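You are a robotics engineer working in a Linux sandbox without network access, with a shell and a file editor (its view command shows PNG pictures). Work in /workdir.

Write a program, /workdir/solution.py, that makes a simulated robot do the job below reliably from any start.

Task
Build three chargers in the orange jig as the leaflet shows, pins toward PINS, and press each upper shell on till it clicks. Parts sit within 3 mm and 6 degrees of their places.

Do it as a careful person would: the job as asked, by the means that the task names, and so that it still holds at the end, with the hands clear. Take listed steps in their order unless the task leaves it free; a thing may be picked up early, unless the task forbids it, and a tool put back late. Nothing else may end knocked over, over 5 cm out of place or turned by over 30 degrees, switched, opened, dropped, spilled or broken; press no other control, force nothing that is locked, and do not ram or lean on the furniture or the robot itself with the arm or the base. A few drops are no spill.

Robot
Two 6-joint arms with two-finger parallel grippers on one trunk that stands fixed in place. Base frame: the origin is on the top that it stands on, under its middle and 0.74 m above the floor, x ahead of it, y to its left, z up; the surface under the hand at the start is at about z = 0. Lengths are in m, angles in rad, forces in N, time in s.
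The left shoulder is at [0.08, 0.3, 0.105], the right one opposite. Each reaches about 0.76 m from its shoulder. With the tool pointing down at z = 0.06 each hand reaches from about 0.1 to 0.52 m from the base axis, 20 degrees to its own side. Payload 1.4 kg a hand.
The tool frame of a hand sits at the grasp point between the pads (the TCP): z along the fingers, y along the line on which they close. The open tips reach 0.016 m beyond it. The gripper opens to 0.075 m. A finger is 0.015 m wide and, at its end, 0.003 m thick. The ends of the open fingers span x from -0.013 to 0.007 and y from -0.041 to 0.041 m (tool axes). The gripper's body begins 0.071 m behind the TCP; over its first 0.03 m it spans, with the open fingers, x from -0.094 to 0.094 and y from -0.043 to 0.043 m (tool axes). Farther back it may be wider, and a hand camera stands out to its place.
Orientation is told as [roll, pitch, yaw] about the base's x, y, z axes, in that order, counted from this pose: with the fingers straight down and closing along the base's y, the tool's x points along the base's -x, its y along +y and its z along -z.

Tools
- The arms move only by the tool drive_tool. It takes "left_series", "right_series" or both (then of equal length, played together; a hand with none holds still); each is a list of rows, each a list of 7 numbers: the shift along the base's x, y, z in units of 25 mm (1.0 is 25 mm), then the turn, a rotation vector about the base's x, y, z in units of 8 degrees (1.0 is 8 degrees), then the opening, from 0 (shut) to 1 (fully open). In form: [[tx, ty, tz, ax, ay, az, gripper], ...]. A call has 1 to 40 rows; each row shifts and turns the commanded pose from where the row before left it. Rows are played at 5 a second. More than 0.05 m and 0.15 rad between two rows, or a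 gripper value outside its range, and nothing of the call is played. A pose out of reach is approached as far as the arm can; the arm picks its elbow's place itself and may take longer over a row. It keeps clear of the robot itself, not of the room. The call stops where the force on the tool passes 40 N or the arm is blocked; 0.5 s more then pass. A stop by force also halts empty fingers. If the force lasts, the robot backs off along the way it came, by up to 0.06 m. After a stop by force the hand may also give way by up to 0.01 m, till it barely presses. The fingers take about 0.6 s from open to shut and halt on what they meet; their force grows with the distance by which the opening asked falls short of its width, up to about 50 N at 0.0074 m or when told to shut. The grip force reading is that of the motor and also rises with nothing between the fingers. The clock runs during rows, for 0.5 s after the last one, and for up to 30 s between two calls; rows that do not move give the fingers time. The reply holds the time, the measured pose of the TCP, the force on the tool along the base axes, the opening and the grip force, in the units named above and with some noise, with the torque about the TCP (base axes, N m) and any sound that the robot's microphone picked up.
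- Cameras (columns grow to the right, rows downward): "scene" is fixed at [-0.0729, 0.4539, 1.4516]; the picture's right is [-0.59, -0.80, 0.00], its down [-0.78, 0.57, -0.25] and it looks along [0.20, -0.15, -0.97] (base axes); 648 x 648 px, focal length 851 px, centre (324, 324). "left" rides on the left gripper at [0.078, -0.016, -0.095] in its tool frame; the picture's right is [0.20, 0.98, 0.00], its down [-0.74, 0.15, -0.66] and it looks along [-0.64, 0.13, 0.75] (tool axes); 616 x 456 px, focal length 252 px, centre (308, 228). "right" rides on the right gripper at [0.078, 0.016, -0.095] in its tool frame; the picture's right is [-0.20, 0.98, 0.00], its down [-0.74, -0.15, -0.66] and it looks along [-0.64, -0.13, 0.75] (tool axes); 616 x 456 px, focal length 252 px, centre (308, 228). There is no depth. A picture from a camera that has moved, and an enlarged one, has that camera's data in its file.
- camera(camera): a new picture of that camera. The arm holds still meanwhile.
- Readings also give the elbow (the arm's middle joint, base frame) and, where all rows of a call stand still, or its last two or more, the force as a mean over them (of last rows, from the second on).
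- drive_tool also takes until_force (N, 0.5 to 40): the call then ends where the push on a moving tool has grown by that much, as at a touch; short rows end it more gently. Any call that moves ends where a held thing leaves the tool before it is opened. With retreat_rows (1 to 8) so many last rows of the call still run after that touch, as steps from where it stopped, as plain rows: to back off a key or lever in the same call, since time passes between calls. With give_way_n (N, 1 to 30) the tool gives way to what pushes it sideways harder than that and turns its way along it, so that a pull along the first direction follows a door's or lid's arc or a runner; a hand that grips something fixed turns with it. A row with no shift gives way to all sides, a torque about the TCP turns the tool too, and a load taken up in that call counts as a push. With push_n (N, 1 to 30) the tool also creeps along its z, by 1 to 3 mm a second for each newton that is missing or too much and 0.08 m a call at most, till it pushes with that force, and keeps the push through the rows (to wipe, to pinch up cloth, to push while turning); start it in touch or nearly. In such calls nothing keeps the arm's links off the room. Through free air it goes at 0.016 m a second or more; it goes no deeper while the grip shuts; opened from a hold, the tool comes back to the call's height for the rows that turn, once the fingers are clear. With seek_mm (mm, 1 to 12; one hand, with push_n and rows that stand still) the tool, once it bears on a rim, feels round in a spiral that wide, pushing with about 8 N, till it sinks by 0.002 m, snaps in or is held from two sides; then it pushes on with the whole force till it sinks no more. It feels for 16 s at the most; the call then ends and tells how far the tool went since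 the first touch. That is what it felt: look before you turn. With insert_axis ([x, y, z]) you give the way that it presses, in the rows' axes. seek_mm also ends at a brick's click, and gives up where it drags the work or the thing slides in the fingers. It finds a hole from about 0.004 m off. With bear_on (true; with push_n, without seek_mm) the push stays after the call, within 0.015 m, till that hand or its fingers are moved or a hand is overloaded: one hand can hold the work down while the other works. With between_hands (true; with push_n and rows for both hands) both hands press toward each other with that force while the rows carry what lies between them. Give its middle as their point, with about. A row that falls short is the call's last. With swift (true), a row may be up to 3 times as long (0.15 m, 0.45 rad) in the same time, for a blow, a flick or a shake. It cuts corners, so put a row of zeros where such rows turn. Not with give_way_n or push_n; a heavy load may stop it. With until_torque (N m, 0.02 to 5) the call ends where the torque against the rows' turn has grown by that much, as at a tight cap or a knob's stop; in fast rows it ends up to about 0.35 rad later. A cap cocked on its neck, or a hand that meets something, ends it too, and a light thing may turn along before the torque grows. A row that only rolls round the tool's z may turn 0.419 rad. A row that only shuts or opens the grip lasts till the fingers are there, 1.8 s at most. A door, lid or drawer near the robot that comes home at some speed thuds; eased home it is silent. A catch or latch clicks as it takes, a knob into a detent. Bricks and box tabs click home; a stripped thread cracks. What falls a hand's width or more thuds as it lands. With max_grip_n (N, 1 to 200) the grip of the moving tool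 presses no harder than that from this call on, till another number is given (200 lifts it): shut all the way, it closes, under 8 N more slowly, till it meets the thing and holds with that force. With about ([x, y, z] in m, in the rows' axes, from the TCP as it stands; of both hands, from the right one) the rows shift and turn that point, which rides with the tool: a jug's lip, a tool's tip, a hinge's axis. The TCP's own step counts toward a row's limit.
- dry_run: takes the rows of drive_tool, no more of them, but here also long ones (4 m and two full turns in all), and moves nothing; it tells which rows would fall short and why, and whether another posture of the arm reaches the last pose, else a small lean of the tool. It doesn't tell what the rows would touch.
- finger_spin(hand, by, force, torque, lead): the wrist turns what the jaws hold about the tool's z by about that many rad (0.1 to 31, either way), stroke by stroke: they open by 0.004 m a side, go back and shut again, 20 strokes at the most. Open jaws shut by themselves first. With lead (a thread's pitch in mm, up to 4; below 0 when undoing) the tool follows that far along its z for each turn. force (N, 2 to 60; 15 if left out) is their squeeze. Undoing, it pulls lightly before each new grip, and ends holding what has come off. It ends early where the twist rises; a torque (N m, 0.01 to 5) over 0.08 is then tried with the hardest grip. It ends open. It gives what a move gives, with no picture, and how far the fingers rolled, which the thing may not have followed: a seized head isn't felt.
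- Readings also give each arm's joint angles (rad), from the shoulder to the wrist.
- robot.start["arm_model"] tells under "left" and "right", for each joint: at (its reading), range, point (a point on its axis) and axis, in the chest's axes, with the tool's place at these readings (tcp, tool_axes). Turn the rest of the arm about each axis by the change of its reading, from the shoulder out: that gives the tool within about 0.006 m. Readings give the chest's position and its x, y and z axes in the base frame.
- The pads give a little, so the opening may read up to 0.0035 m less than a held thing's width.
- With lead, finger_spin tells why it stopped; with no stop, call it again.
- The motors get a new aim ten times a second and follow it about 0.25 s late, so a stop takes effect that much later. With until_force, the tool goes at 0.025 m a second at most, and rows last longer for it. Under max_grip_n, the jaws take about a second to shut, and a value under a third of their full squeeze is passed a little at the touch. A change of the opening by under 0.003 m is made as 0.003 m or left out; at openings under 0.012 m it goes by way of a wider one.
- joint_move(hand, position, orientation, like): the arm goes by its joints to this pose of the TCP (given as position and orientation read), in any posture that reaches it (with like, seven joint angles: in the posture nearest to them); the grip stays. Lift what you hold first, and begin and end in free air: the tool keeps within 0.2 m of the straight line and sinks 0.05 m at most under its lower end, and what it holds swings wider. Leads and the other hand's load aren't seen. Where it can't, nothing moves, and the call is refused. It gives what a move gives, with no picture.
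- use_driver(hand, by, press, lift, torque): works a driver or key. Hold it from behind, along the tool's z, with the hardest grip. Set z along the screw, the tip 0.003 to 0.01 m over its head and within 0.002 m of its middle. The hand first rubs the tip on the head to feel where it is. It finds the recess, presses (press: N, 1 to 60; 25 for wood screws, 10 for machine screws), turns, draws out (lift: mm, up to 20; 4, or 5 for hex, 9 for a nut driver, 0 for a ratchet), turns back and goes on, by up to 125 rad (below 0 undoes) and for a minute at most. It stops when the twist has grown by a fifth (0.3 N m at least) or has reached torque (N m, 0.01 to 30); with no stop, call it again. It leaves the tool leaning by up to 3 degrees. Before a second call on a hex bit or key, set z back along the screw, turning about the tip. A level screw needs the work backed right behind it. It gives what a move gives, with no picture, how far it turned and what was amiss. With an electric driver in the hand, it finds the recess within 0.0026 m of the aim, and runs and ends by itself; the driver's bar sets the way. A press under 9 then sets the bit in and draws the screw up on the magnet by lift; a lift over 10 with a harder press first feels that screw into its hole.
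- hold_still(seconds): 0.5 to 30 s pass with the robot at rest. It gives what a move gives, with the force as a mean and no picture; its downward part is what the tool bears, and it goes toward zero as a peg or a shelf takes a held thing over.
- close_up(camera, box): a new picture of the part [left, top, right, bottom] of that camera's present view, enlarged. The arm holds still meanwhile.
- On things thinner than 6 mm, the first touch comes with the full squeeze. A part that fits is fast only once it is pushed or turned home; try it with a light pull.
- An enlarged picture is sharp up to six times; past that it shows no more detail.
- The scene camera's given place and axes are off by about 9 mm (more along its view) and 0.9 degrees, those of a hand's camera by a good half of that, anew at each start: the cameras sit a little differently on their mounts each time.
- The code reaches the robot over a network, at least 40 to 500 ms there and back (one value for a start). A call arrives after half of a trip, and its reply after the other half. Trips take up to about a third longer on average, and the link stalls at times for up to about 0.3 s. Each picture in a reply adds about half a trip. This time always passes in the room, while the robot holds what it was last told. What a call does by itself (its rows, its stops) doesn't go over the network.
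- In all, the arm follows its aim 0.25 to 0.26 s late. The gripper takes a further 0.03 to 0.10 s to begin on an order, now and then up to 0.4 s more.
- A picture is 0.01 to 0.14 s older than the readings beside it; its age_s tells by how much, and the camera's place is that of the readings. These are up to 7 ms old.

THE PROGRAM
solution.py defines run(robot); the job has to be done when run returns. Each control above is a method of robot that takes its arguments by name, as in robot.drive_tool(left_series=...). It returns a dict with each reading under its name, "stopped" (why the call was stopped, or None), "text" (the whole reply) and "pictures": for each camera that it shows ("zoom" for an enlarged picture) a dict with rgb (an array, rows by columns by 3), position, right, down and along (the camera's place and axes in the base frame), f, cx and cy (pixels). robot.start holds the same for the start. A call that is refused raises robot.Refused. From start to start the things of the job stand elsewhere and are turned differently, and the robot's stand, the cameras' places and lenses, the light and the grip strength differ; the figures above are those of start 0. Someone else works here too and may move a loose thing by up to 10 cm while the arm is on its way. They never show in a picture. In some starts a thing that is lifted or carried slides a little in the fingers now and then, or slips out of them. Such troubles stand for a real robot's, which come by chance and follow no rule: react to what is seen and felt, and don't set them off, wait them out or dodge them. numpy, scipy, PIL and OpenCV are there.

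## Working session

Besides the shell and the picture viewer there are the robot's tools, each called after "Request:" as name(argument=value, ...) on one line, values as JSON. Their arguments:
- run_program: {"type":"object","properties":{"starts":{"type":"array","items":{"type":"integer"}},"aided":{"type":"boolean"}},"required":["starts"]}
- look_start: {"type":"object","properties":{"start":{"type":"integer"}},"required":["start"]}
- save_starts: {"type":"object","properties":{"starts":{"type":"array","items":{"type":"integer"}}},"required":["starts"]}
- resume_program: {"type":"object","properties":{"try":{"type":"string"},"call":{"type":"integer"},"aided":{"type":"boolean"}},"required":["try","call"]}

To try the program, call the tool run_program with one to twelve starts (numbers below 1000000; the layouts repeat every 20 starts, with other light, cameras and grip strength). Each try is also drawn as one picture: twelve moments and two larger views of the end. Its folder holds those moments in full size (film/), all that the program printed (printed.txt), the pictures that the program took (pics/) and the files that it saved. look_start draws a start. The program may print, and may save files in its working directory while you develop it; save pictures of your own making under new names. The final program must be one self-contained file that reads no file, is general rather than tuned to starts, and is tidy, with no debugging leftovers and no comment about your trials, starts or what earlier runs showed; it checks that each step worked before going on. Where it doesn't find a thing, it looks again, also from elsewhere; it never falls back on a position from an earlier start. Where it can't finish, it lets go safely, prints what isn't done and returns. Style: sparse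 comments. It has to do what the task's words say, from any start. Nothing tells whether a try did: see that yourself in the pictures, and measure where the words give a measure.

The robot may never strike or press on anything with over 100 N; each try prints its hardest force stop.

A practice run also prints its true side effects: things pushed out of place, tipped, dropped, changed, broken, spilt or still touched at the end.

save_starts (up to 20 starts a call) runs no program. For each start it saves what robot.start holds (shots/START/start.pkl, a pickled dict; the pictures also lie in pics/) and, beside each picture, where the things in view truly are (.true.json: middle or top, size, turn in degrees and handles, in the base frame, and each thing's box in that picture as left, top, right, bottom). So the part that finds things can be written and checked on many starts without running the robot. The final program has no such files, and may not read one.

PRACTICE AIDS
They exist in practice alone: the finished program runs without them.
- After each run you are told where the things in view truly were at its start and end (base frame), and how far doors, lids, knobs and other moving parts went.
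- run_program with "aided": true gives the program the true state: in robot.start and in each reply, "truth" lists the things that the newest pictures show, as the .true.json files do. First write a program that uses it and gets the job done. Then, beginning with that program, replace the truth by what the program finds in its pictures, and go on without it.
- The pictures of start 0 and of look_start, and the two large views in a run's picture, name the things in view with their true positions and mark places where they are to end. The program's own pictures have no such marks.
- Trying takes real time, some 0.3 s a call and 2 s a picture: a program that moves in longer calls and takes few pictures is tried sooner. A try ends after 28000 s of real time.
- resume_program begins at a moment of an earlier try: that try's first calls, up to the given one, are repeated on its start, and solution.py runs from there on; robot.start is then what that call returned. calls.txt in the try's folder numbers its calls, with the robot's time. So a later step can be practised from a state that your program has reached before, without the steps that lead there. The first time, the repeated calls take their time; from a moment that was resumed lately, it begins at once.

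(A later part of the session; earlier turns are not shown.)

View /workdir/runs/024_start24/film.png

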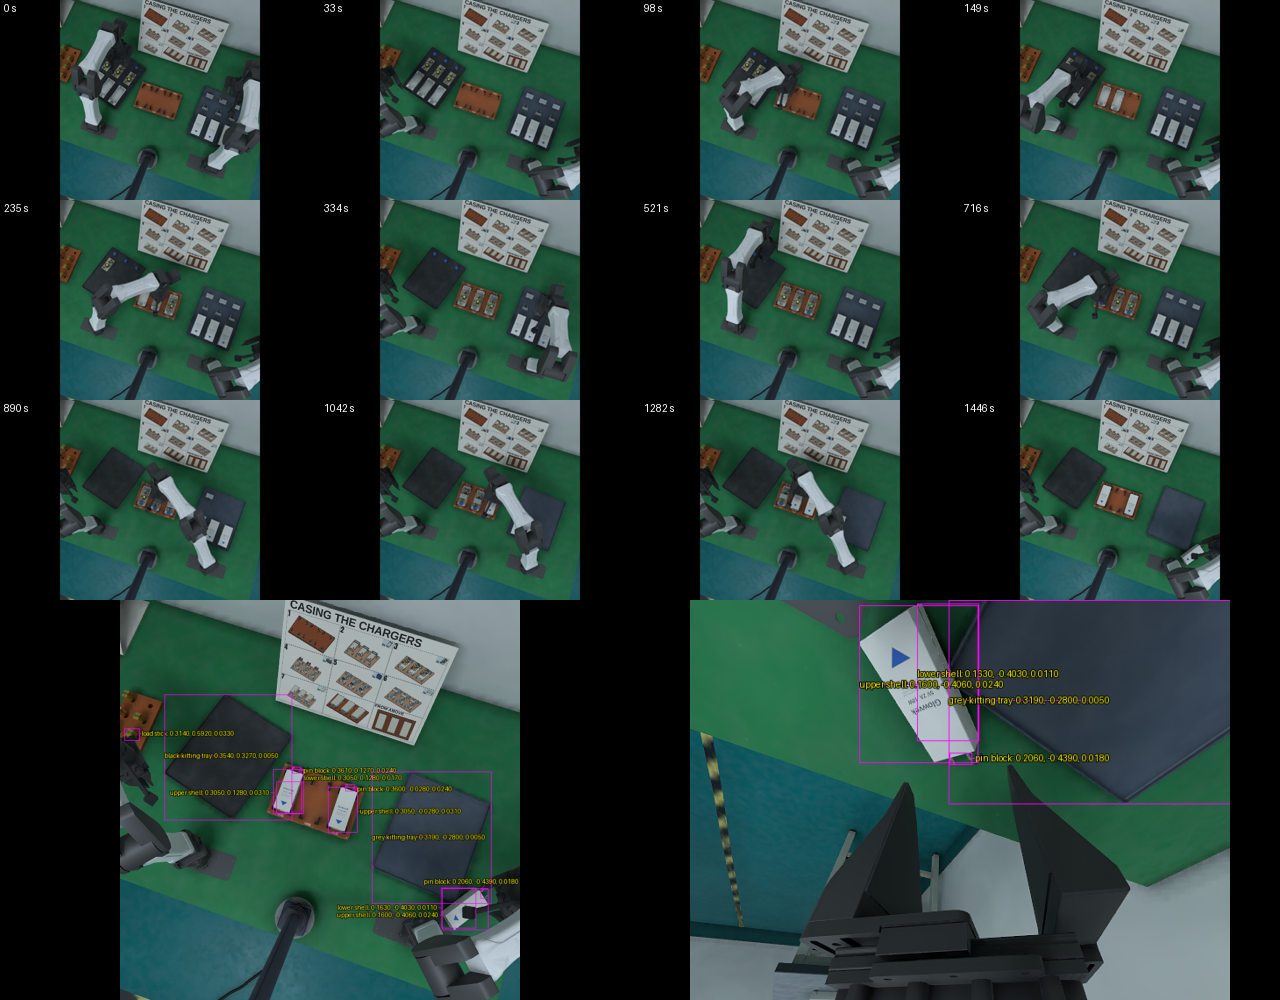

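```bash
cd /workdir && wc -l src/*.py && cat src/a_geometry.py src/b_things.py
```

```text
  135 src/a_geometry.py
  124 src/b_things.py
  240 src/c_vision.py
  279 src/d_arm.py
  477 src/e_job.py
 1255 total
"""Builds three chargers in the jig, steering each part by the hand's camera.

Lengths are in mm and poses are 4 x 4 matrices. A part's frame has its origin under its middle and x toward PINS.
"""
import itertools
from dataclasses import dataclass

import cv2
import numpy as np
from scipy.optimize import linear_sum_assignment
from scipy.spatial import ConvexHull
from scipy.spatial.transform import Rotation as Rot


class Trouble(Exception):
    """A step didn't work out."""


class Replan(Exception):
    """A part lies otherwise than was planned for."""


# ---------------------------------------------------------------- geometry

def pose(p=(0, 0, 0), turn=(0, 0, 0)):
    T = np.eye(4)
    T[:3, :3] = cv2.Rodrigues(np.array(turn, float))[0]
    T[:3, 3] = p
    return T


def flat(x, y, z, yaw=0):
    return pose((x, y, z), (0, 0, yaw))


def frame(metres, axes):
    return pose(np.array(metres) * 1000, Rot.from_matrix(np.transpose(axes)).as_rotvec())


def inv(T):
    M = np.eye(4)
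    M[:3, :3] = T[:3, :3].T
    M[:3, 3] = -T[:3, :3].T @ T[:3, 3]
    return M


def put(T, pts):
    return np.asarray(pts, float) @ T[:3, :3].T + T[:3, 3]


def twist(T):
    return np.r_[T[:3, 3], Rot.from_matrix(T[:3, :3]).as_rotvec()]


def shift_between(A, B):
    """The shift and the turn, along the base's axes, that take A to B."""
    return np.r_[B[:3, 3] - A[:3, 3], twist(B @ inv(A))[3:]]


def raised(T, height):
    return flat(0, 0, height) @ T


def yaw_of(T):
    return float(np.arctan2(T[1, 0] - T[0, 1], T[0, 0] + T[1, 1]))


def apart(A, B):
    return float(np.linalg.norm((A - B)[:2, 3]))


def unit(v):
    return v / (np.linalg.norm(v, axis=-1, keepdims=True) + 1e-12)


def box(xs, ys, zs):
    return list(itertools.product(xs, ys, zs))


def span(half, step):
    return step * np.arange(-(half // step), half // step + 1)


def slopes(f, size):
    """The derivatives of f at zero, one column for each of its numbers."""
    return np.column_stack([(f(1e-4 * d) - f(-1e-4 * d)) / 2e-4 for d in np.eye(size)])


class Solid:
    """A convex piece with its rough colours; `bevel` is how far its top and bottom edges are broken."""

    def __init__(self, pts, top, side=None, bevel=(0, 0), track=True):
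        pts = np.array(pts, float)
        hull = ConvexHull(pts)
        self.pts = pts[hull.vertices]
        self.planes = hull.equations[np.unique(hull.equations.round(4) + 0.0, axis=0, return_index=True)[1]]
        up = np.clip(self.planes[:, 2:3], 0, 1)
        self.colours = up * np.array(top) + (1 - up) * np.array(side or top)
        on = np.abs(self.pts @ self.planes[:, :3].T + self.planes[:, 3]) < 0.01
        self.edges = []
        for a, b in itertools.combinations(range(len(self.planes)), 2):
            ends = self.pts[on[:, a] & on[:, b]]
            lean = self.planes[a, 2] + self.planes[b, 2]
            if len(ends) == 2 and (lean > 0.9 if track == "top" else track):
                broken = bevel[0] if lean > 0.9 else bevel[1] if lean < -0.9 else 0
                self.edges.append(np.r_[ends[0], ends[1], self.planes[a, :3], self.planes[b, :3], broken])


class Shape:
    def __init__(self, solids):
        self.solids = solids
        self.pts = np.vstack([s.pts for s in solids])
        self.edges = np.array([e for s in solids for e in s.edges])
        self.centre = (self.pts.min(0) + self.pts.max(0)) / 2
        self.size = np.ptp(self.pts, axis=0)
        self.balls = np.array([np.r_[s.pts.mean(0), np.linalg.norm(s.pts - s.pts.mean(0), axis=1).max()]
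                               for s in solids])

    def cast(self, eye, rays):
        """Depth and colour of what each unit ray hits first."""
        depth, colour = np.full(len(rays), np.inf), np.zeros((len(rays), 3))
        to = self.balls[:, :3] - eye
        near = (to ** 2).sum(1) - np.maximum(rays @ to.T, 0) ** 2 < self.balls[:, 3] ** 2
        for k in np.flatnonzero(near.any(0)):
            solid, i = self.solids[k], np.flatnonzero(near[:, k])
            slope = rays[i] @ solid.planes[:, :3].T
            slope[np.abs(slope) < 1e-9] = 1e-9
            t = -(solid.planes[:, :3] @ eye + solid.planes[:, 3]) / slope
            enter = np.where(slope < 0, t, -np.inf)
            first = enter.max(1)
            hit = (first < np.where(slope > 0, t, np.inf).min(1)) & (first > 0) & (first < depth[i])
            depth[i[hit]], colour[i[hit]] = first[hit], solid.colours[enter.argmax(1)[hit]]
        return depth, colour


# ---------------------------------------------------------------- the things

GROUND, DARK, WHITE, GREY = (48, 78, 66), (45, 44, 43), (215, 215, 210), (125, 125, 122)
TRAY_FLOOR, JIG_TOP, BAYS = 4, 12, (78, 0, -78)
FINGERTIP = 16
FINGERS_DOWN = pose(turn=(0, np.pi, 0))


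def ring(u, v, radius):
    return [(u + radius * np.cos(a), v + radius * np.sin(a)) for a in (np.arange(10) + 0.5) * np.pi / 5]


def upright(outline, heights):
    return [(x, y, z) for x, y in outline for z in heights]


def jig_shape():
    solids = [Solid(box((-72, 77.8), (-117.9, 117.9), (-JIG_TOP, 0)), (200, 100, 50), (120, 60, 30), (1, 1))]
    post = [(0, 0), (4, 0), (4, 15.8), (1.6, 15.8), (0, 12.8)]
    for bay, sx, sy in box(BAYS, (-1, 1), (-1, 1)):
        for pts in ([(sx * x, bay + sy * (23.5 + u), z) for u, z in post for x in (40, 60)],
                    [(sx * (56 + u), bay + sy * y, z) for u, z in post for y in (16.5, 23.5)]):
            solids.append(Solid(pts, (40, 40, 42), (25, 25, 27)))
    return Shape(solids)


def lower_shape():
    wall, height = (WHITE, GREY, (0.2, 0.2)), (0, 10)
    solids = [Solid(box((-53.5, 53.5), (-21.3, 21.3), (0, 2)), GREY, track=False),
              Solid(box((-36, 36), (-16, 16), (2, 2.1)), (185, 185, 182), track=False)]
    for s in (-1, 1):
        solids += [Solid(box((-55.6, 55.6), (s * 21.3, s * 23.15), height), *wall),
                   Solid(box((s * 53.2, s * 55.6), (-21.3, 21.3), height), *wall),
                   Solid(box((40.3, 53.2), (s * 16.2, s * 21.3), height), WHITE, GREY, track="top"),
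                   Solid(box((-53.2, -40.3), (s * 10, s * 21.3), height), WHITE, GREY, track="top"),
                   Solid(box((s * 38.8, s * 40.3), (-21.3, 21.3), (0, 7.8)), WHITE, GREY, track=False)]
    return Shape(solids)


def board_shape():
    blue, metal = (40, 110, 210), (165, 170, 185)
    cans = [(-31.15, 9.75, 15, 3.45, (30, 120, 105)), (26.6, -2.35, 17.6, 3.3, (60, 50, 65)),
            (20.4, -12.85, 17.8, 3.3, (60, 50, 65))]
    marked = [(box((-38, 38), (-20, 20), (0, 1.6)), (205, 190, 125), (90, 85, 50)),
              (box((-15.3, -0.65), (-11.25, 5.05), (14.8, 15.8)), DARK),
              (box((-12.9, -2.5), (-8.4, 2.3), (15.8, 16)), (240, 230, 110)),
              (box((12.6, 18.8), (-4.75, 4.75), (1.6, 4.9)), DARK),
              (box((-10, -3.6), (11.6, 16.3), (1.6, 4.9)), DARK)]
    marked += [(upright(ring(x, y, 1.03 * r), (z - 0.05, z)), metal) for x, y, z, r, _ in cans]
    plain = [(box((-16.3, 0), (-12, 5.8), (1.6, 14.8)), (110, 110, 55)), (box((-20, 4), (-10.7, 4.7), (1.6, 4)), DARK),
             (box((-11, 2.5), (-17.3, -14.5), (1.6, 9.5)), blue), (box((-32.5, -26.5), (-1, 2), (1.6, 9)), blue),
             (upright(ring(15.1, 9.7, 2.3), (1.6, 10.7)), (60, 70, 80))]
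    plain += [(upright(ring(x, y, r + 1.4), (1.6, z - 0.05)), colour) for x, y, z, r, colour in cans]
    return Shape([Solid(*piece, track="top") for piece in marked] + [Solid(*piece, track=False) for piece in plain])


def pin_shape():
    solids = [Solid(box((-5.8, 5.8), (-16, 16), (0, 20)), (125, 125, 132), (80, 78, 78), (0.5, 1.2))]
    for s in (-1, 1):
        solids += [Solid(box((-4, 2.07), (s * 7.43, s * 11.54), (20, 20.2)), (130, 95, 30)),
                   Solid([(x, y, z) for y, z in ring(s * 9.5, 12, 1.7) for x in (5.8, 24.5)], (135, 135, 135))]
    return Shape(solids)


def port_shape():
    return Shape([Solid(box((-5.8, 5.8), (-9, 9), (0, 19.9)), (55, 105, 185), (28, 58, 120), (0.5, 1.2)),
                  Solid(box((-8.3, -5.8), (-6.94, 6.94), (7.9, 13.5)), (130, 135, 150), (20, 20, 20), track=False),
                  Solid(box((-8.35, -8), (-5.8, 5.8), (9.7, 13.5)), (135, 135, 135), track=False)])


def shield_shape():
    legs = [Solid(box((-11.85, 11.85), (s * 18.6, s * 19.85), (0, 15.5)), GROUND, track=False) for s in (-1, 1)]
    return Shape([Solid(box((-11.85, 11.85), (-19.85, 19.85), (15.5, 17)), (140, 140, 140), GROUND, track="top")] + legs)


def upper_shape():
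    arrow = upright([(-43, 0), (-32.3, 8.9), (-32.3, -8.9)], (17, 17.05))
    return Shape([Solid(box((-55.55, 55.55), (-23.05, 23.05), (0, 17)), WHITE, GREY, (0.3, 0)),
                  Solid(arrow, (50, 95, 195), track="top")])


def finger_shape(opening):
    levels = [(FINGERTIP, (7, -4.8), (0, 2.95)), (-9, (6.5, -26.5), (0.5, 7.4)), (-48, (6.8, -59.4), (3.2, 22.9))]
    solids = [Solid(box((-60, 12), (-opening / 2 - 28, opening / 2 + 28), (-100, -48)), DARK, track=False)]
    for s in (-1, 1):
        cuts = [box(xs, [s * (opening / 2 + y) for y in ys], [z]) for z, xs, ys in levels]
        solids += [Solid(cuts[0] + cuts[1], DARK), Solid(cuts[1] + cuts[2], DARK)]
    return Shape(solids)


@dataclass(eq=False)
class Kind:
    name: str
    shape: Shape
    seat: tuple     # its origin in the lower shell's frame
    entry: float    # how far over its seat it meets its guides
    drop: float     # how far over its seat it may be let go
    tips: tuple     # where the fingertips go
    width: float
    unlike: float   # how much a picture of it may differ from its rough colours
    tint: tuple = (1, 0, 0)

    @property
    def weights(self):
        """How much an error in each of the six ways counts over its seat."""
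        return np.array([1, 1, 0.5, 25, 25, max(25, self.shape.size[0] / 2)]) / 0.7


LOWER = Kind("lower shell", lower_shape(), (0, 0, 0), 15.8, 5, (0, 0, 2), 46.3, 0.26)
BOARD = Kind("board", board_shape(), (0, 0, 3.5), 6.5, 3.2, (-7, -3, 11.6), 17.8, 0.34)
PIN = Kind("pin block", pin_shape(), (46.6, 0, 2), 8, 4, (-1, 0, 10), 32, 0.21)
PORT = Kind("port block", port_shape(), (-46.6, 0, 2), 8, 4, (-1, 0, 10), 18, 0.28, (-0.5, -0.5, 1))
SHIELD = Kind("heat shield", shield_shape(), (-7.2, 0, 5.1), 5, 2.6, (0, 0, 7.5), 40, 0.18)
UPPER = Kind("upper shell", upper_shape(), (0, 0, 10.7), 5.1, 4.4, (0, 0, 3), 46.1, 0.2)
STEPS = (LOWER, BOARD, PIN, PORT, SHIELD, UPPER)


@dataclass(eq=False)
class Thing:
    shape: Shape
    at: np.ndarray
    kind: Kind = None
```

```bash
cd /workdir && cat src/c_vision.py
```

```text
# ---------------------------------------------------------------- vision

def tone(rgb):
    return np.log(np.maximum(rgb, 0) + 20.0)


def greenish(rgb):
    return (rgb[..., 1] > 1.35 * rgb[..., 0] + 3) & (rgb[..., 1] > 1.15 * rgb[..., 2])


@dataclass
class Fit:
    at: np.ndarray
    doubt: np.ndarray   # covariance of a shift and turn in the thing's own frame
    share: float        # of the expected edge points, how many were found
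    count: int

    @property
    def evidence(self):
        return (self.share - 0.5) * self.count


class View:
    """A picture, the camera's pose, and the things that are expected in it."""

    def __init__(self, raw, camera=None, things=()):
        self.smooth = cv2.GaussianBlur(np.asarray(raw["rgb"], np.float32), (0, 0), 0.7)
        self.f = raw["f"]
        self.centre = np.array([raw["cx"], raw["cy"]]) - 0.5
        self.size = np.array(self.smooth.shape[1::-1])
        self.told = frame(raw["position"], [raw["right"], raw["down"], raw["along"]])
        self.camera = self.told if camera is None else camera
        self.things = list(things)
        self.gradients = {}

    def project(self, pts):
        pts = put(inv(self.camera), pts)
        return self.f * pts[..., :2] / np.maximum(pts[..., 2:], 1e-3) + self.centre

    def rays(self, uv):
        rays = np.concatenate([(uv - self.centre) / self.f, np.ones(uv.shape[:-1] + (1,))], -1)
        return unit(rays) @ self.camera[:3, :3].T

    def onto(self, uv, height):
        """Where pixels lie on a level plane."""
        rays, eye = self.rays(uv), self.camera[:3, 3]
        return eye + rays * (height - eye[2]) / np.minimum(rays[..., 2:], -0.05)

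    def scale(self, at):
        return self.f / np.linalg.norm((at - self.camera)[:3, 3])

    def inside(self, uv, margin=0):
        return ((uv >= margin) & (uv <= self.size - 1 - margin)).all(-1)

    def sample(self, uv):
        return cv2.remap(self.smooth, uv.astype(np.float32), None, cv2.INTER_LINEAR, borderMode=cv2.BORDER_REPLICATE)

    def colours(self, pts):
        """The colours at points, and which of them are in the picture."""
        uv = self.project(pts)
        return self.sample(uv.reshape(-1, uv.shape[-2], 2)).reshape(pts.shape), self.inside(uv)

    def trace(self, things, uv):
        """Depth, colour and the number of the thing that each pixel should show."""
        rays = self.rays(uv)
        depth, owner = np.full(len(rays), 1e4), np.full(len(rays), -1)
        colour = np.tile(np.array(GROUND, float), (len(rays), 1))
        for k, thing in enumerate(things):
            d, c = thing.shape.cast(put(inv(thing.at), self.camera[:3, 3]), rays @ thing.at[:3, :3])
            hit = d < depth
            depth[hit], colour[hit], owner[hit] = d[hit], c[hit], k
        return depth, colour, owner

    def unlikeness(self, thing, at):
        """How much the picture differs from a thing's colours at a pose; more than one if it is mostly hidden."""
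        uv = self.project(put(at, thing.shape.pts))
        blur = 1.3 * self.scale(at) * 40 / np.ptp(uv, axis=0)
        uv = np.dstack(np.meshgrid(*np.linspace(uv.min(0), uv.max(0), 40).T))
        whole = self.trace([Thing(thing.shape, at)], uv.reshape(-1, 2))[2] == 0
        _, colour, owner = self.trace(self.with_thing(thing, at), uv.reshape(-1, 2))
        seen = self.inside(uv) & (owner == 0).reshape(40, 40)
        if seen.sum() <= 0.4 * whole.sum():
            return 2
        soft = lambda rgb: cv2.GaussianBlur(rgb * seen[..., None], (0, 0), blur[0], sigmaY=blur[1])[seen]
        weight = soft(np.ones((40, 40, 3)))
        error = tone(soft(self.sample(uv)) / weight) - tone(soft(colour.reshape(40, 40, 3)) / weight)
        red, green, blue = error.mean(0)
        return np.linalg.norm([error.std(0).mean(), 0.25 * (green + 0.2), 0.2 * (red - blue)])

    def with_thing(self, thing, at):
        return [Thing(thing.shape, at)] + [t for t in self.things if t is not thing]

    def edge_points(self, shape, at, gap):
        """Points along the edges that face the camera, their normals in the picture, and their edges' numbers."""
        eye = put(inv(at), self.camera[:3, 3])
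        a, b, n1, n2, bevel = np.split(shape.edges, [3, 6, 9, 12], axis=1)
        f1, f2 = ((eye - a) * n1).sum(1), ((eye - a) * n2).sum(1)
        reach = np.linalg.norm(np.cross(unit(b - a), eye - a), axis=1)
        ahead = inv(self.camera) @ at
        seen = (np.maximum(f1, f2) > 0) & (put(ahead, a)[:, 2] > 10) & (put(ahead, b)[:, 2] > 10)
        # A broken edge shows at its outer line against the background, else at its lower line.
        inward = np.where(np.minimum(f1, f2) > 0.05 * reach, n1[:, 2] > n2[:, 2], np.abs(f1) > np.abs(f2))
        shift = -bevel * np.where(inward[:, None], n1, n2)
        a, b = (a + shift)[seen], (b + shift)[seen]
        along = self.project(put(at, b)) - self.project(put(at, a))
        count = ((np.linalg.norm(along, axis=1) - 2) // gap).clip(0, 150).astype(int)
        edge = np.repeat(np.arange(len(a)), count)
        t = (np.arange(len(edge)) - np.repeat(np.cumsum(count) - count, count) + 0.7) / (count[edge] + 0.4)
        pts = a[edge] + t[:, None] * (b - a)[edge]
        keep = self.inside(self.project(put(at, pts)), 4)
        return pts[keep], unit(along[edge])[keep] @ [[0, 1], [-1, 0]], edge[keep]

    def edges(self, thing, at, gap=None):
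        """The edge points of a thing that would show at this pose, with the step in tone across each."""
        gap = gap or np.clip(thing.shape.size.max() * self.scale(at) / 10, 3, 6)
        pts, normal, edge = self.edge_points(thing.shape, at, gap)
        uv, far = self.project(put(at, pts)), np.linalg.norm(put(at, pts) - self.camera[:3, 3], axis=1)
        aside = 1.2 + 0.5 * self.f / far[:, None]
        sides = np.vstack([uv - aside * normal, uv + aside * normal])
        depth, colour, owner = self.trace(self.with_thing(thing, at), sides)
        depth, colour, owner = depth.reshape(2, -1), colour.reshape(2, -1, 3), owner.reshape(2, -1)
        slack = 1.5 + 4 * aside[:, 0] * far / self.f
        mine = ((owner == 0) & (np.abs(depth - far) < slack)).any(0) & (depth.min(0) > far - slack)
        step = tone(colour[1]) - tone(colour[0])
        keep = mine & (np.linalg.norm(step, axis=1) > 0.3)
        return pts[keep], normal[keep], step[keep], edge[keep]

    def hits(self, uv, normal, step, reach):
        """The offsets along each normal at which the expected step peaks, and their quality from 0 to 1."""
        offsets = np.arange(-reach - 1.5, reach + 1.6, 0.5)
        line = uv[:, None] + offsets[:, None] * normal[:, None]
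        along = (normal @ [[0, 1], [-1, 0]])[:, None]
        colour = sum(self.sample(line + s * along) for s in (-2.2, -0.7, 0.7, 2.2)) / 4
        before, after = colour[:, :-4], colour[:, 4:]
        change, way = (after - before) / ((before + after) / 2 + 20), unit(step)[:, None]
        strength = (change * way).sum(2)
        strength = np.minimum(strength, 2 * strength - 0.5 * np.linalg.norm(change, axis=2))
        slope = ((after - before) * way).sum(2)
        left, mid, right = slope[:, :-2], slope[:, 1:-1], slope[:, 2:]
        peak = (mid > left) & (mid >= right) & (mid > 3)
        quality = np.where(peak, strength[:, 1:-1] / (0.12 + 0.2 * np.linalg.norm(step, axis=1)[:, None]), 0).clip(0)
        at = offsets[3:-3] + 0.25 * (left - right) / np.where(peak, left - 2 * mid + right, -1)
        best = np.argsort(-quality, axis=1)[:, :3]
        quality = np.take_along_axis(quality, best, 1)
        quality = quality / np.maximum(quality[:, :1], 1)
        return np.take_along_axis(at, best, 1), np.where(quality > 0.15, quality, 0)

    def fit(self, thing, at, slack, reaches=(7, 4, 2)):
        """Moves a thing from `at` till its edges lie on those pictured; `slack` is its doubt in each of six ways."""
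        x, prior = np.zeros(6), np.diag(1 / np.square(slack))
        for reach in reaches:
            T = at @ pose(x[:3], x[3:])
            pts, normal, step, edge = self.edges(thing, T)
            if len(pts) < 6:
                return Fit(at, np.linalg.inv(prior), 0, 0)
            offsets, quality = self.hits(self.project(put(T, pts)), normal, step, reach)
            J = slopes(lambda d: (self.project(put(T @ pose(d[:3], d[3:]), pts)) * normal).sum(1), 6)
            # The errors along one edge are alike, so a long edge counts for less than its points.
            worth = np.minimum(1, (4 / np.bincount(edge)[edge]) ** 0.5)
            for blur in np.geomspace(0.6 * reach, max(0.6, 0.2 * reach), 7):
                like = quality * np.exp(-0.5 * (offsets / blur) ** 2)
                miss = (like * offsets).sum(1) / (like.sum(1) + 1e-9)
                weight = worth * like.sum(1) / (like.sum(1) + 0.15) / blur ** 2
                H = prior + J.T @ (J * weight[:, None])
                change = np.linalg.solve(H, J.T @ (weight * miss) - prior @ x)
                x, offsets = x + change, offsets - (J @ change)[:, None]
        found = np.minimum(1, 2 * (quality * (np.abs(offsets) < 1.2)).max(1))
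        return Fit(at @ pose(x[:3], x[3:]), np.linalg.inv(H), float(found.mean()), len(pts))

    def scores(self, thing, at, poses, blur):
        """How well the edges that show at one pose fit the picture under each of many poses near it."""
        if blur not in self.gradients:
            soft = tone(cv2.GaussianBlur(self.smooth, (0, 0), blur))
            self.gradients[blur] = np.dstack([cv2.Sobel(soft, cv2.CV_32F, *d) for d in ((1, 0), (0, 1))]) * blur / 3
        pts, normal, step, _ = self.edges(thing, at, gap=3 * blur)
        size = np.linalg.norm(step, axis=1, keepdims=True)
        probe = (normal[:, :, None] * unit(step)[:, None]).reshape(-1, 6) / (0.12 + 0.2 * size)
        scores = []
        for some in np.array_split(poses, len(poses) // 1000 + 1):
            uv = self.project(pts @ some[:, :3, :3].transpose(0, 2, 1) + some[:, None, :3, 3])
            ok = self.inside(uv)
            column, row = np.rint(uv * ok[..., None]).astype(int).transpose(2, 0, 1)
            seen = np.einsum("nkc,kc->nk", self.gradients[blur][row, column], probe.astype(np.float32))
            scores.append((np.tanh(seen) * ok).sum(1) / (len(pts) + 5))
        return np.concatenate(scores)

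    def best_fit(self, thing, groups, slack, blur, most=3):
        """Fits a thing from the likeliest of many poses, which come in groups of similar ones."""
        ranked = []
        for poses in groups:
            scores = self.scores(thing, poses[len(poses) // 2], poses, blur)
            ranked.append((scores.max(), poses[scores.argmax()]))
        ranked.sort(key=lambda entry: -entry[0])
        fits = [self.fit(thing, at, slack, (2.5 * blur, 4, 2)) for _, at in ranked[:most]]
        return max(fits, key=lambda fit: fit.evidence)

    def search(self, thing, at, slack, spread, headings=(0,)):
        """Finds a thing that lies within `spread` of a pose and within 15 degrees of one of the headings."""
        blur = float(np.clip(round(2 * self.scale(at)) / 2, 1, 4))
        step = 1.5 * blur / self.scale(at)
        shifts = np.array([flat(x, y, 0) for x, y, _ in box(span(spread, step), span(spread, step), [0])]) - np.eye(4)
        turns = span(0.27, min(0.13, 3 * step / thing.shape.size.max()))
        groups = [np.concatenate([at @ flat(0, 0, 0, h + turn) + shifts for turn in turns]) for h in headings]
        return self.best_fit(thing, groups, slack, blur, most=4)

    def sweep(self, thing, heading=0):
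        """Finds a big thing from a camera whose own pose is far off."""
        steps = span(0.24, 0.015)
        swings = np.array([self.camera @ pose(turn=s) @ inv(self.camera) for s in box(steps, steps, [0])])
        ray = (thing.at - self.camera)[:3, 3]
        groups = [np.concatenate([swings @ pose(far * ray) @ thing.at @ flat(0, 0, 0, heading + yaw)
                                  for yaw in span(0.11, 0.035)]) for far in (-0.06, 0, 0.06)]
        return self.best_fit(thing, groups, (20, 20, 20, 0.1, 0.1, 0.1), blur=3)

    def on_level(self, thing, height):
        """Fits a thing that stands level at a known height, which pins down how far off it is."""
        top = thing.shape.centre * [1, 1, 2]
        middle = self.onto(self.project(put(thing.at, top)), height + top[2])
        at = flat(*middle, yaw_of(thing.at)) @ pose(-top)
        return self.fit(thing, at, (1.5, 1, 0.1, 0.003, 0.003, 0.02), (5, 3, 2))

    def patches(self, kind):
        """Poses of the patches that stand out in a kind's tint and have about its size."""
        bright = tone(self.smooth) @ np.array(kind.tint, np.float32)
        length, breadth, height = kind.shape.size
        eye, found = self.camera[:3, 3], []
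        for level in np.linspace(np.median(bright), bright.max(), 12)[1:-1]:
            for outline in cv2.findContours((bright > level).astype(np.uint8), cv2.RETR_LIST, cv2.CHAIN_APPROX_SIMPLE)[0]:
                if cv2.contourArea(outline) < 20:
                    continue
                pts = self.onto(outline[:, 0].astype(float), TRAY_FLOOR + 0.6 * height)
                (x, y), sides, _ = cv2.minAreaRect(pts[:, :2].astype(np.float32))
                slant = np.hypot(x - eye[0], y - eye[1]) / eye[2]
                extra = np.sort(sides) - np.sort([length, breadth])
                fits = (extra < 8 + height * slant).all() and max(sides) > 0.8 * max(length, breadth) and extra[0] > -22
                if fits and slant < 1.8 and all(apart(flat(x, y, 0), other) > 5 for other in found):
                    found.append(flat(x, y, TRAY_FLOOR))
        return found
```

```bash
cd /workdir && cat src/d_arm.py
```

```text
# ---------------------------------------------------------------- the arms

class Chain:
    """An arm's kinematics, from the model that the robot gives at the start."""

    JOINTS = [0, 1, 3, 4, 5, 6]

    def __init__(self, model, chest):
        self.rest = np.array(model["at"])[self.JOINTS]
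        self.low, self.high = np.array(model["range"])[self.JOINTS].T
        self.points = put(chest, np.array(model["point"])[self.JOINTS] * 1000)
        self.axes = unit(np.array(model["axis"])[self.JOINTS]) @ chest[:3, :3].T
        self.tool = chest @ frame(model["tcp"], model["tool_axes"])

    def forward(self, q):
        """The tool's pose, and how each joint shifts and turns it."""
        T, spots = np.eye(4), []
        for point, axis, angle in zip(self.points, self.axes, q - self.rest):
            spots.append((put(T, point), T[:3, :3] @ axis))
            step = pose(turn=axis * angle)
            step[:3, 3] = point - step[:3, :3] @ point
            T = T @ step
        T = T @ self.tool
        points, axes = np.array(spots).transpose(1, 0, 2)
        return T, np.vstack([np.cross(axes, T[:3, 3] - points).T, axes.T])

    def solve(self, goal, q, offset=0):
        """Joint angles for a tool pose, and by how much they miss it; the joints truly stand `offset` further."""
        weight = np.array([1, 1, 1, 200, 200, 200])
        for _ in range(25):
            T, J = self.forward(q + offset)
            miss = shift_between(T, goal) * weight
            if np.linalg.norm(miss) < 0.01:
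                break
            J = J * weight[:, None]
            step = np.linalg.solve(J.T @ J + 30 * np.eye(6), J.T @ miss)
            q = np.clip(q + step / max(1, 2.5 * np.abs(step).max()), self.low, self.high)
        return q, np.linalg.norm(miss)


class Arm:
    """Moves a hand to true poses, learning how its readings err and how its joints trail their aim."""

    # Errors of the readings: the base's shift, the tool's shift, the joints' offsets, the joints' play.
    DOUBT = np.r_[12, 12, 1.5, 2, 2, 2, 0.025, 0.015, 0.02, 0.04, 0.04, 0.04, 0.003, 0.002, 0.002, 0.003, 0.003, 0.003]
    FRICTION = np.array([4, 11, 7, 5, 6, 6]) / 1000
    SCATTER = np.array([1.3, 2.8, 3.2, 2.8, 2, 2]) / 1000
    TRAVEL, SQUEEZE = 80, 32

    def __init__(self, robot, name):
        self.robot, self.name = robot, name
        start = robot.start
        self.chain = Chain(start["arm_model"][name], frame(start["chest position"], start["chest axes"]))
        self.base = self.chain.points[0] * [1, 1, 0]
        self.error, self.doubt = np.zeros(18), np.diag(self.DOUBT ** 2)
        self.sag = self.sag_aloft = np.zeros(6)
        self.friction = self.FRICTION
        self.q = self.q_seen = self.chain.rest
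        self.held = self.grip = self.origin = None
        self.clicked, self.clear = False, {}
        self.take(start)
        self.aim, self.opening = self.q, min(self.width, 75)
        self.mount = inv(self.read) @ View(start["pictures"][name]).told

    def take(self, reply):
        self.reply = reply
        turn = Rot.from_euler("xyz", reply[self.name + "_orientation"]).as_rotvec()
        self.read = pose(np.array(reply[self.name + "_position"]) * 1000, turn) @ FINGERS_DOWN
        self.q = self.chain.solve(self.read, np.array(reply[self.name + "_joint angles"])[Chain.JOINTS])[0]
        self.width = reply[self.name + "_width"] * 1000
        self.clicked |= any(line.startswith("heard") and ("snap" in line or "click" in line)
                            for line in reply.get("text", "").splitlines())
        if self.held:
            self.held.at = self.tool() @ self.grip

    def holds(self):
        return self.held is not None and -4 < self.width - self.held.kind.width < 2

    def tool(self, change=0):
        e = self.error + change
        return pose(e[:3]) @ self.chain.forward(self.q + e[6:12] + e[12:])[0] @ pose(e[3:6])

    def joints_for(self, goal, near=None):
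        e = self.error
        if near is None:
            near = np.array([-self.bearing(goal), 0.5, 1.3, 1.3, np.pi / 2, 0])
        return self.chain.solve(pose(-e[:3]) @ goal @ pose(-e[3:6]), near, e[6:12] + e[12:])

    def bearing(self, T):
        return np.arctan2(T[1, 3] - self.base[1], T[0, 3] - self.base[0])

    def reaches(self, goal):
        """Whether the hand gets to a pose with some room to spare, and to travel height over it."""
        outward = np.array([np.cos(self.bearing(goal)), np.sin(self.bearing(goal)), 0])
        inner, aloft = pose(-12 * outward) @ goal, raised(goal, self.TRAVEL - goal[2, 3])
        for T in (pose(15 * outward) @ goal, inner, aloft):
            q, miss = self.joints_for(T)
            if miss > 0.5 or (np.minimum(q - self.chain.low, self.chain.high - q) < 0.06).any():
                return False
        if apart(goal, pose(self.base)) > 290 and goal[0, 3] > 210:
            return True
        key = np.rint(goal[:3] * [10, 10, 10, 0.2]).astype(int).tobytes()
        if key not in self.clear:
            path = self.line(aloft, 120) + [self.joints_for(inner)[0]]
            reply = self.robot.dry_run(**{self.name + "_series": self.rows(path, split=False)})
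            self.clear[key] = "robot's body" not in reply["text"]
        return self.clear[key]

    def learn(self, thing_at, fit, ways=slice(6)):
        """Corrects the readings by a thing of known pose that was fitted from the present camera pose."""
        in_tool = inv(self.tool()) @ fit.at
        miss = lambda change: twist(inv(self.tool(change) @ in_tool) @ thing_at)[ways]
        noise = (fit.doubt + np.diag([0.1, 0.1, 0.1, 0.001, 0.001, 0.001]) ** 2)[ways, ways]
        change = np.zeros(18)
        for _ in range(2):
            H = slopes(lambda d: miss(change + d), 18)
            gain = self.doubt @ H.T @ np.linalg.inv(H @ self.doubt @ H.T + noise)
            change = gain @ (H @ change - miss(change))
        self.error, self.doubt = self.error + change, self.doubt - gain @ H @ self.doubt

    def picture(self, focus=None):
        """A view through the hand's camera, enlarged on the points given."""
        kept = np.r_[np.ones(12), 0.8 * np.exp(-np.abs(self.q - self.q_seen).max() / 0.2) * np.ones(6)]
        self.error, self.q_seen = kept * self.error, self.q
        self.doubt = self.doubt * np.outer(kept, kept) + np.diag((1.0002 - kept ** 2) * self.DOUBT ** 2)
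        if focus is None:
            raw = self.robot.camera(camera=self.name)["pictures"][self.name]
        else:
            whole = View(self.robot.start["pictures"][self.name], self.tool() @ self.mount)
            uv = whole.project(focus)
            half = whole.size / 2 * np.clip(((np.ptp(uv, axis=0) + 30) / whole.size).max(), 0.4, 1)
            middle = np.clip((uv.min(0) + uv.max(0)) / 2, half, whole.size - half)
            corners = [int(round(v)) for v in np.r_[middle - half, middle + half]]
            raw = self.robot.close_up(camera=self.name, box=corners)["pictures"]["zoom"]
        return View(raw, self.tool() @ self.mount, [Thing(finger_shape(self.width), self.tool())])

    def calibrate(self):
        """Finds how the camera sits on the hand from the outline of the fingers; tells whether they showed well."""
        for opening, shift in ((75, 6), (30, 1), (75, 0.5)):
            self.open(opening)
            view = self.picture(put(self.tool(), box((7, -20), (-48, 48), (FINGERTIP, -25))))
            fingers = view.things[0]
            steps = span(2.5 * shift, 1.5)
            shifts = box(steps, steps, [0])
            groups = [np.array([pose(view.camera[:3, :3] @ np.add(s, (0, 0, z))) @ fingers.at for s in shifts])
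                      for z in span(2 * shift, 3)]
            fit = view.best_fit(fingers, groups, [shift] * 3 + [0.004] * 3, blur=3)
            if fit.share < 0.65:
                return False
            self.mount = inv(fit.at) @ view.camera
        return True

    def rows(self, path, split=True):
        """The rows that take the aim through joint angles."""
        rows, last = [], self.chain.forward(self.aim)[0]
        for q in path:
            T = self.chain.forward(q)[0]
            step = shift_between(last, T)
            parts = 1 + split * int(max(np.linalg.norm(step[:3]) / 45, np.linalg.norm(step[3:]) / 0.14))
            rows += [np.r_[step[:3] / 25 / parts, np.degrees(step[3:]) / 8 / parts, self.opening / 75].tolist()] * parts
            last = T
        return rows

    def play(self, path, opening=None, **options):
        """Drives the aim through joint angles and then sets the fingers."""
        path = np.clip(path, self.chain.low + 0.01, self.chain.high - 0.01)
        rows = self.rows(path)
        self.aim, self.opening = path[-1], self.opening if opening is None else opening
        rows.append([0] * 6 + [self.opening / 75])
        short = False
        for first in range(0, len(rows), 40):
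            self.take(self.robot.drive_tool(**{self.name + "_series": rows[first:first + 40]}, **options))
            short |= "out of reach" in self.reply["text"]
            if self.reply["stopped"]:
                self.aim = self.q
                raise Trouble(f"the {self.name} arm {self.reply['stopped']}")
        if short:
            self.aim = self.q + self.sag
            if np.linalg.norm(shift_between(self.read, self.chain.forward(path[-1])[0])) > 25:
                raise Trouble(f"the {self.name} arm fell short")

    def reach_for(self, q, joints=True, via=(), free=True):
        """Moves the chosen joints to q, aiming beyond it by their friction."""
        start = self.q
        way = np.sign(q - (via[-1] if len(via) else start)) * joints
        aim = np.where(joints, q + self.sag + way * self.friction, start + self.sag)
        self.play([v + self.sag for v in via] + [aim])
        if free:
            short = np.clip((q - self.q) * joints, -0.015, 0.015)
            self.sag = np.clip(self.sag + 0.35 * short, -0.04, 0.04)
            self.friction = np.clip(self.friction + 0.1 * way * short, 0.4 * self.FRICTION, 2.5 * self.FRICTION)

    def line(self, goal, speed, start=None):
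        """Joint angles on the way to a pose, swinging round the arm's base; `speed` is in mm a row."""
        q = self.q if start is None else start
        ends = [self.chain.forward(j)[0] for j in (q, self.joints_for(goal)[0])]
        bearings = [self.bearing(T) for T in ends]
        A, B = [flat(0, 0, 0, -b) @ pose(-self.base) @ T for b, T in zip(bearings, ends)]
        step, swing = shift_between(A, B), bearings[1] - bearings[0]
        yaws = [yaw_of(T @ FINGERS_DOWN) for T in (A, B)]
        lean = twist(inv(flat(0, 0, 0, -yaws[0]) @ A) @ flat(0, 0, 0, -yaws[1]) @ B)[3:]
        length = np.linalg.norm(np.r_[step[:3], swing * max(A[0, 3], B[0, 3]), 250 * np.diff(yaws), 250 * lean])
        path = []
        for t in np.linspace(0, 1, int(1.3 * length / speed) + 2)[1:]:
            t = t - 0.6 * np.sin(2 * np.pi * t) / (2 * np.pi)
            T = flat(0, 0, 0, t * (yaws[1] - yaws[0])) @ A @ pose(turn=t * lean)
            T[:3, 3] = A[:3, 3] + t * step[:3]
            q = self.chain.solve(flat(*self.base, bearings[0] + t * swing) @ T, q)[0]
            path.append(q)
        return path

    def go(self, goal, speed=6, free=True):
        path = self.line(goal, speed)
        self.reach_for(path[-1], via=path[:-1], free=free)

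    def travel(self, goal):
        """Goes up to travel height, across, and down to the goal."""
        path = [self.q]
        if self.tool()[2, 3] < self.TRAVEL - 5:
            path += self.line(raised(self.tool(), self.TRAVEL - self.tool()[2, 3]), 14)
        path += self.line(raised(goal, max(0, self.TRAVEL - goal[2, 3])), 28, path[-1])
        if goal[2, 3] < self.TRAVEL:
            path += self.line(goal, 12, path[-1])
        self.reach_for(path[-1], via=path[1:-1])
        self.sag_aloft = self.sag

    def miss(self, goal, point):
        return shift_between(self.tool() @ point, goal @ point)

    def nudge(self, goal, point, weights, free=True):
        """A small step toward a pose, by those joints that promise the least error at `point` of the tool."""
        if np.linalg.norm(self.miss(goal, point) * [1, 1, 1, 100, 100, 100]) > 20:
            return self.go(goal, free=free)
        T, J = self.chain.forward(self.q)
        J[:3] += np.cross(J[3:].T, T[:3, :3] @ point[:3, 3]).T
        J, miss = J * np.array(weights)[:, None], self.miss(goal, point) * weights
        options = []
        for joints in np.array(list(itertools.product((False, True), repeat=6)))[1:]:
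            step = np.linalg.lstsq(J * joints, miss, rcond=None)[0]
            scatter = np.square(J * joints * self.SCATTER).sum()
            options.append((np.square(J @ step - miss).sum() + scatter, step, joints))
        _, step, joints = min(options, key=lambda option: option[0])
        self.reach_for(self.q + step, joints, free=free)

    def settle(self, goal, point, weights, tries=6, free=True):
        """Nudges till the weighted error is under one."""
        for _ in range(tries):
            if np.linalg.norm(self.miss(goal, point) * weights) < 1:
                break
            self.nudge(goal, point, weights, free)

    def creep(self, goal, point, weights):
        """Goes down to a pose in short steps, each corrected sideways, unless something holds the hand up."""
        depth = max(0, -self.miss(goal, point)[2])
        for height in np.linspace(depth, 0, int(depth / 3.2) + 2)[1:]:
            self.nudge(raised(goal, height), point, weights * [1, 1, 2, 2, 2, 1], free=False)
            if self.miss(raised(goal, height), point)[2] < -6:
                break

    def press(self, forces):
        """Pushes with the shut fingers, harder each time till it clicks, and lifts them off."""
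        drive = lambda rows, **options: self.take(self.robot.drive_tool(**{self.name + "_series": rows}, **options))
        top = self.tool()[2, 3]
        for force in forces:
            drive([[0] * 7] * 10, push_n=force)
            if self.clicked or self.reply["stopped"]:
                break
        # The push leaves the aim well below the hand, by a depth that isn't told.
        for _ in range(8):
            drive([[0, 0, 0.3, 0, 0, 0, 0]] * 3)
            if self.tool()[2, 3] > top + 5:
                break
        self.aim = self.q + self.sag - self.friction * np.sign(self.q - self.joints_for(raised(self.tool(), 10))[0])

    def open(self, opening):
        if abs(opening - self.opening) > 1:
            self.play([self.q + self.sag], opening, max_grip_n=self.SQUEEZE)
```

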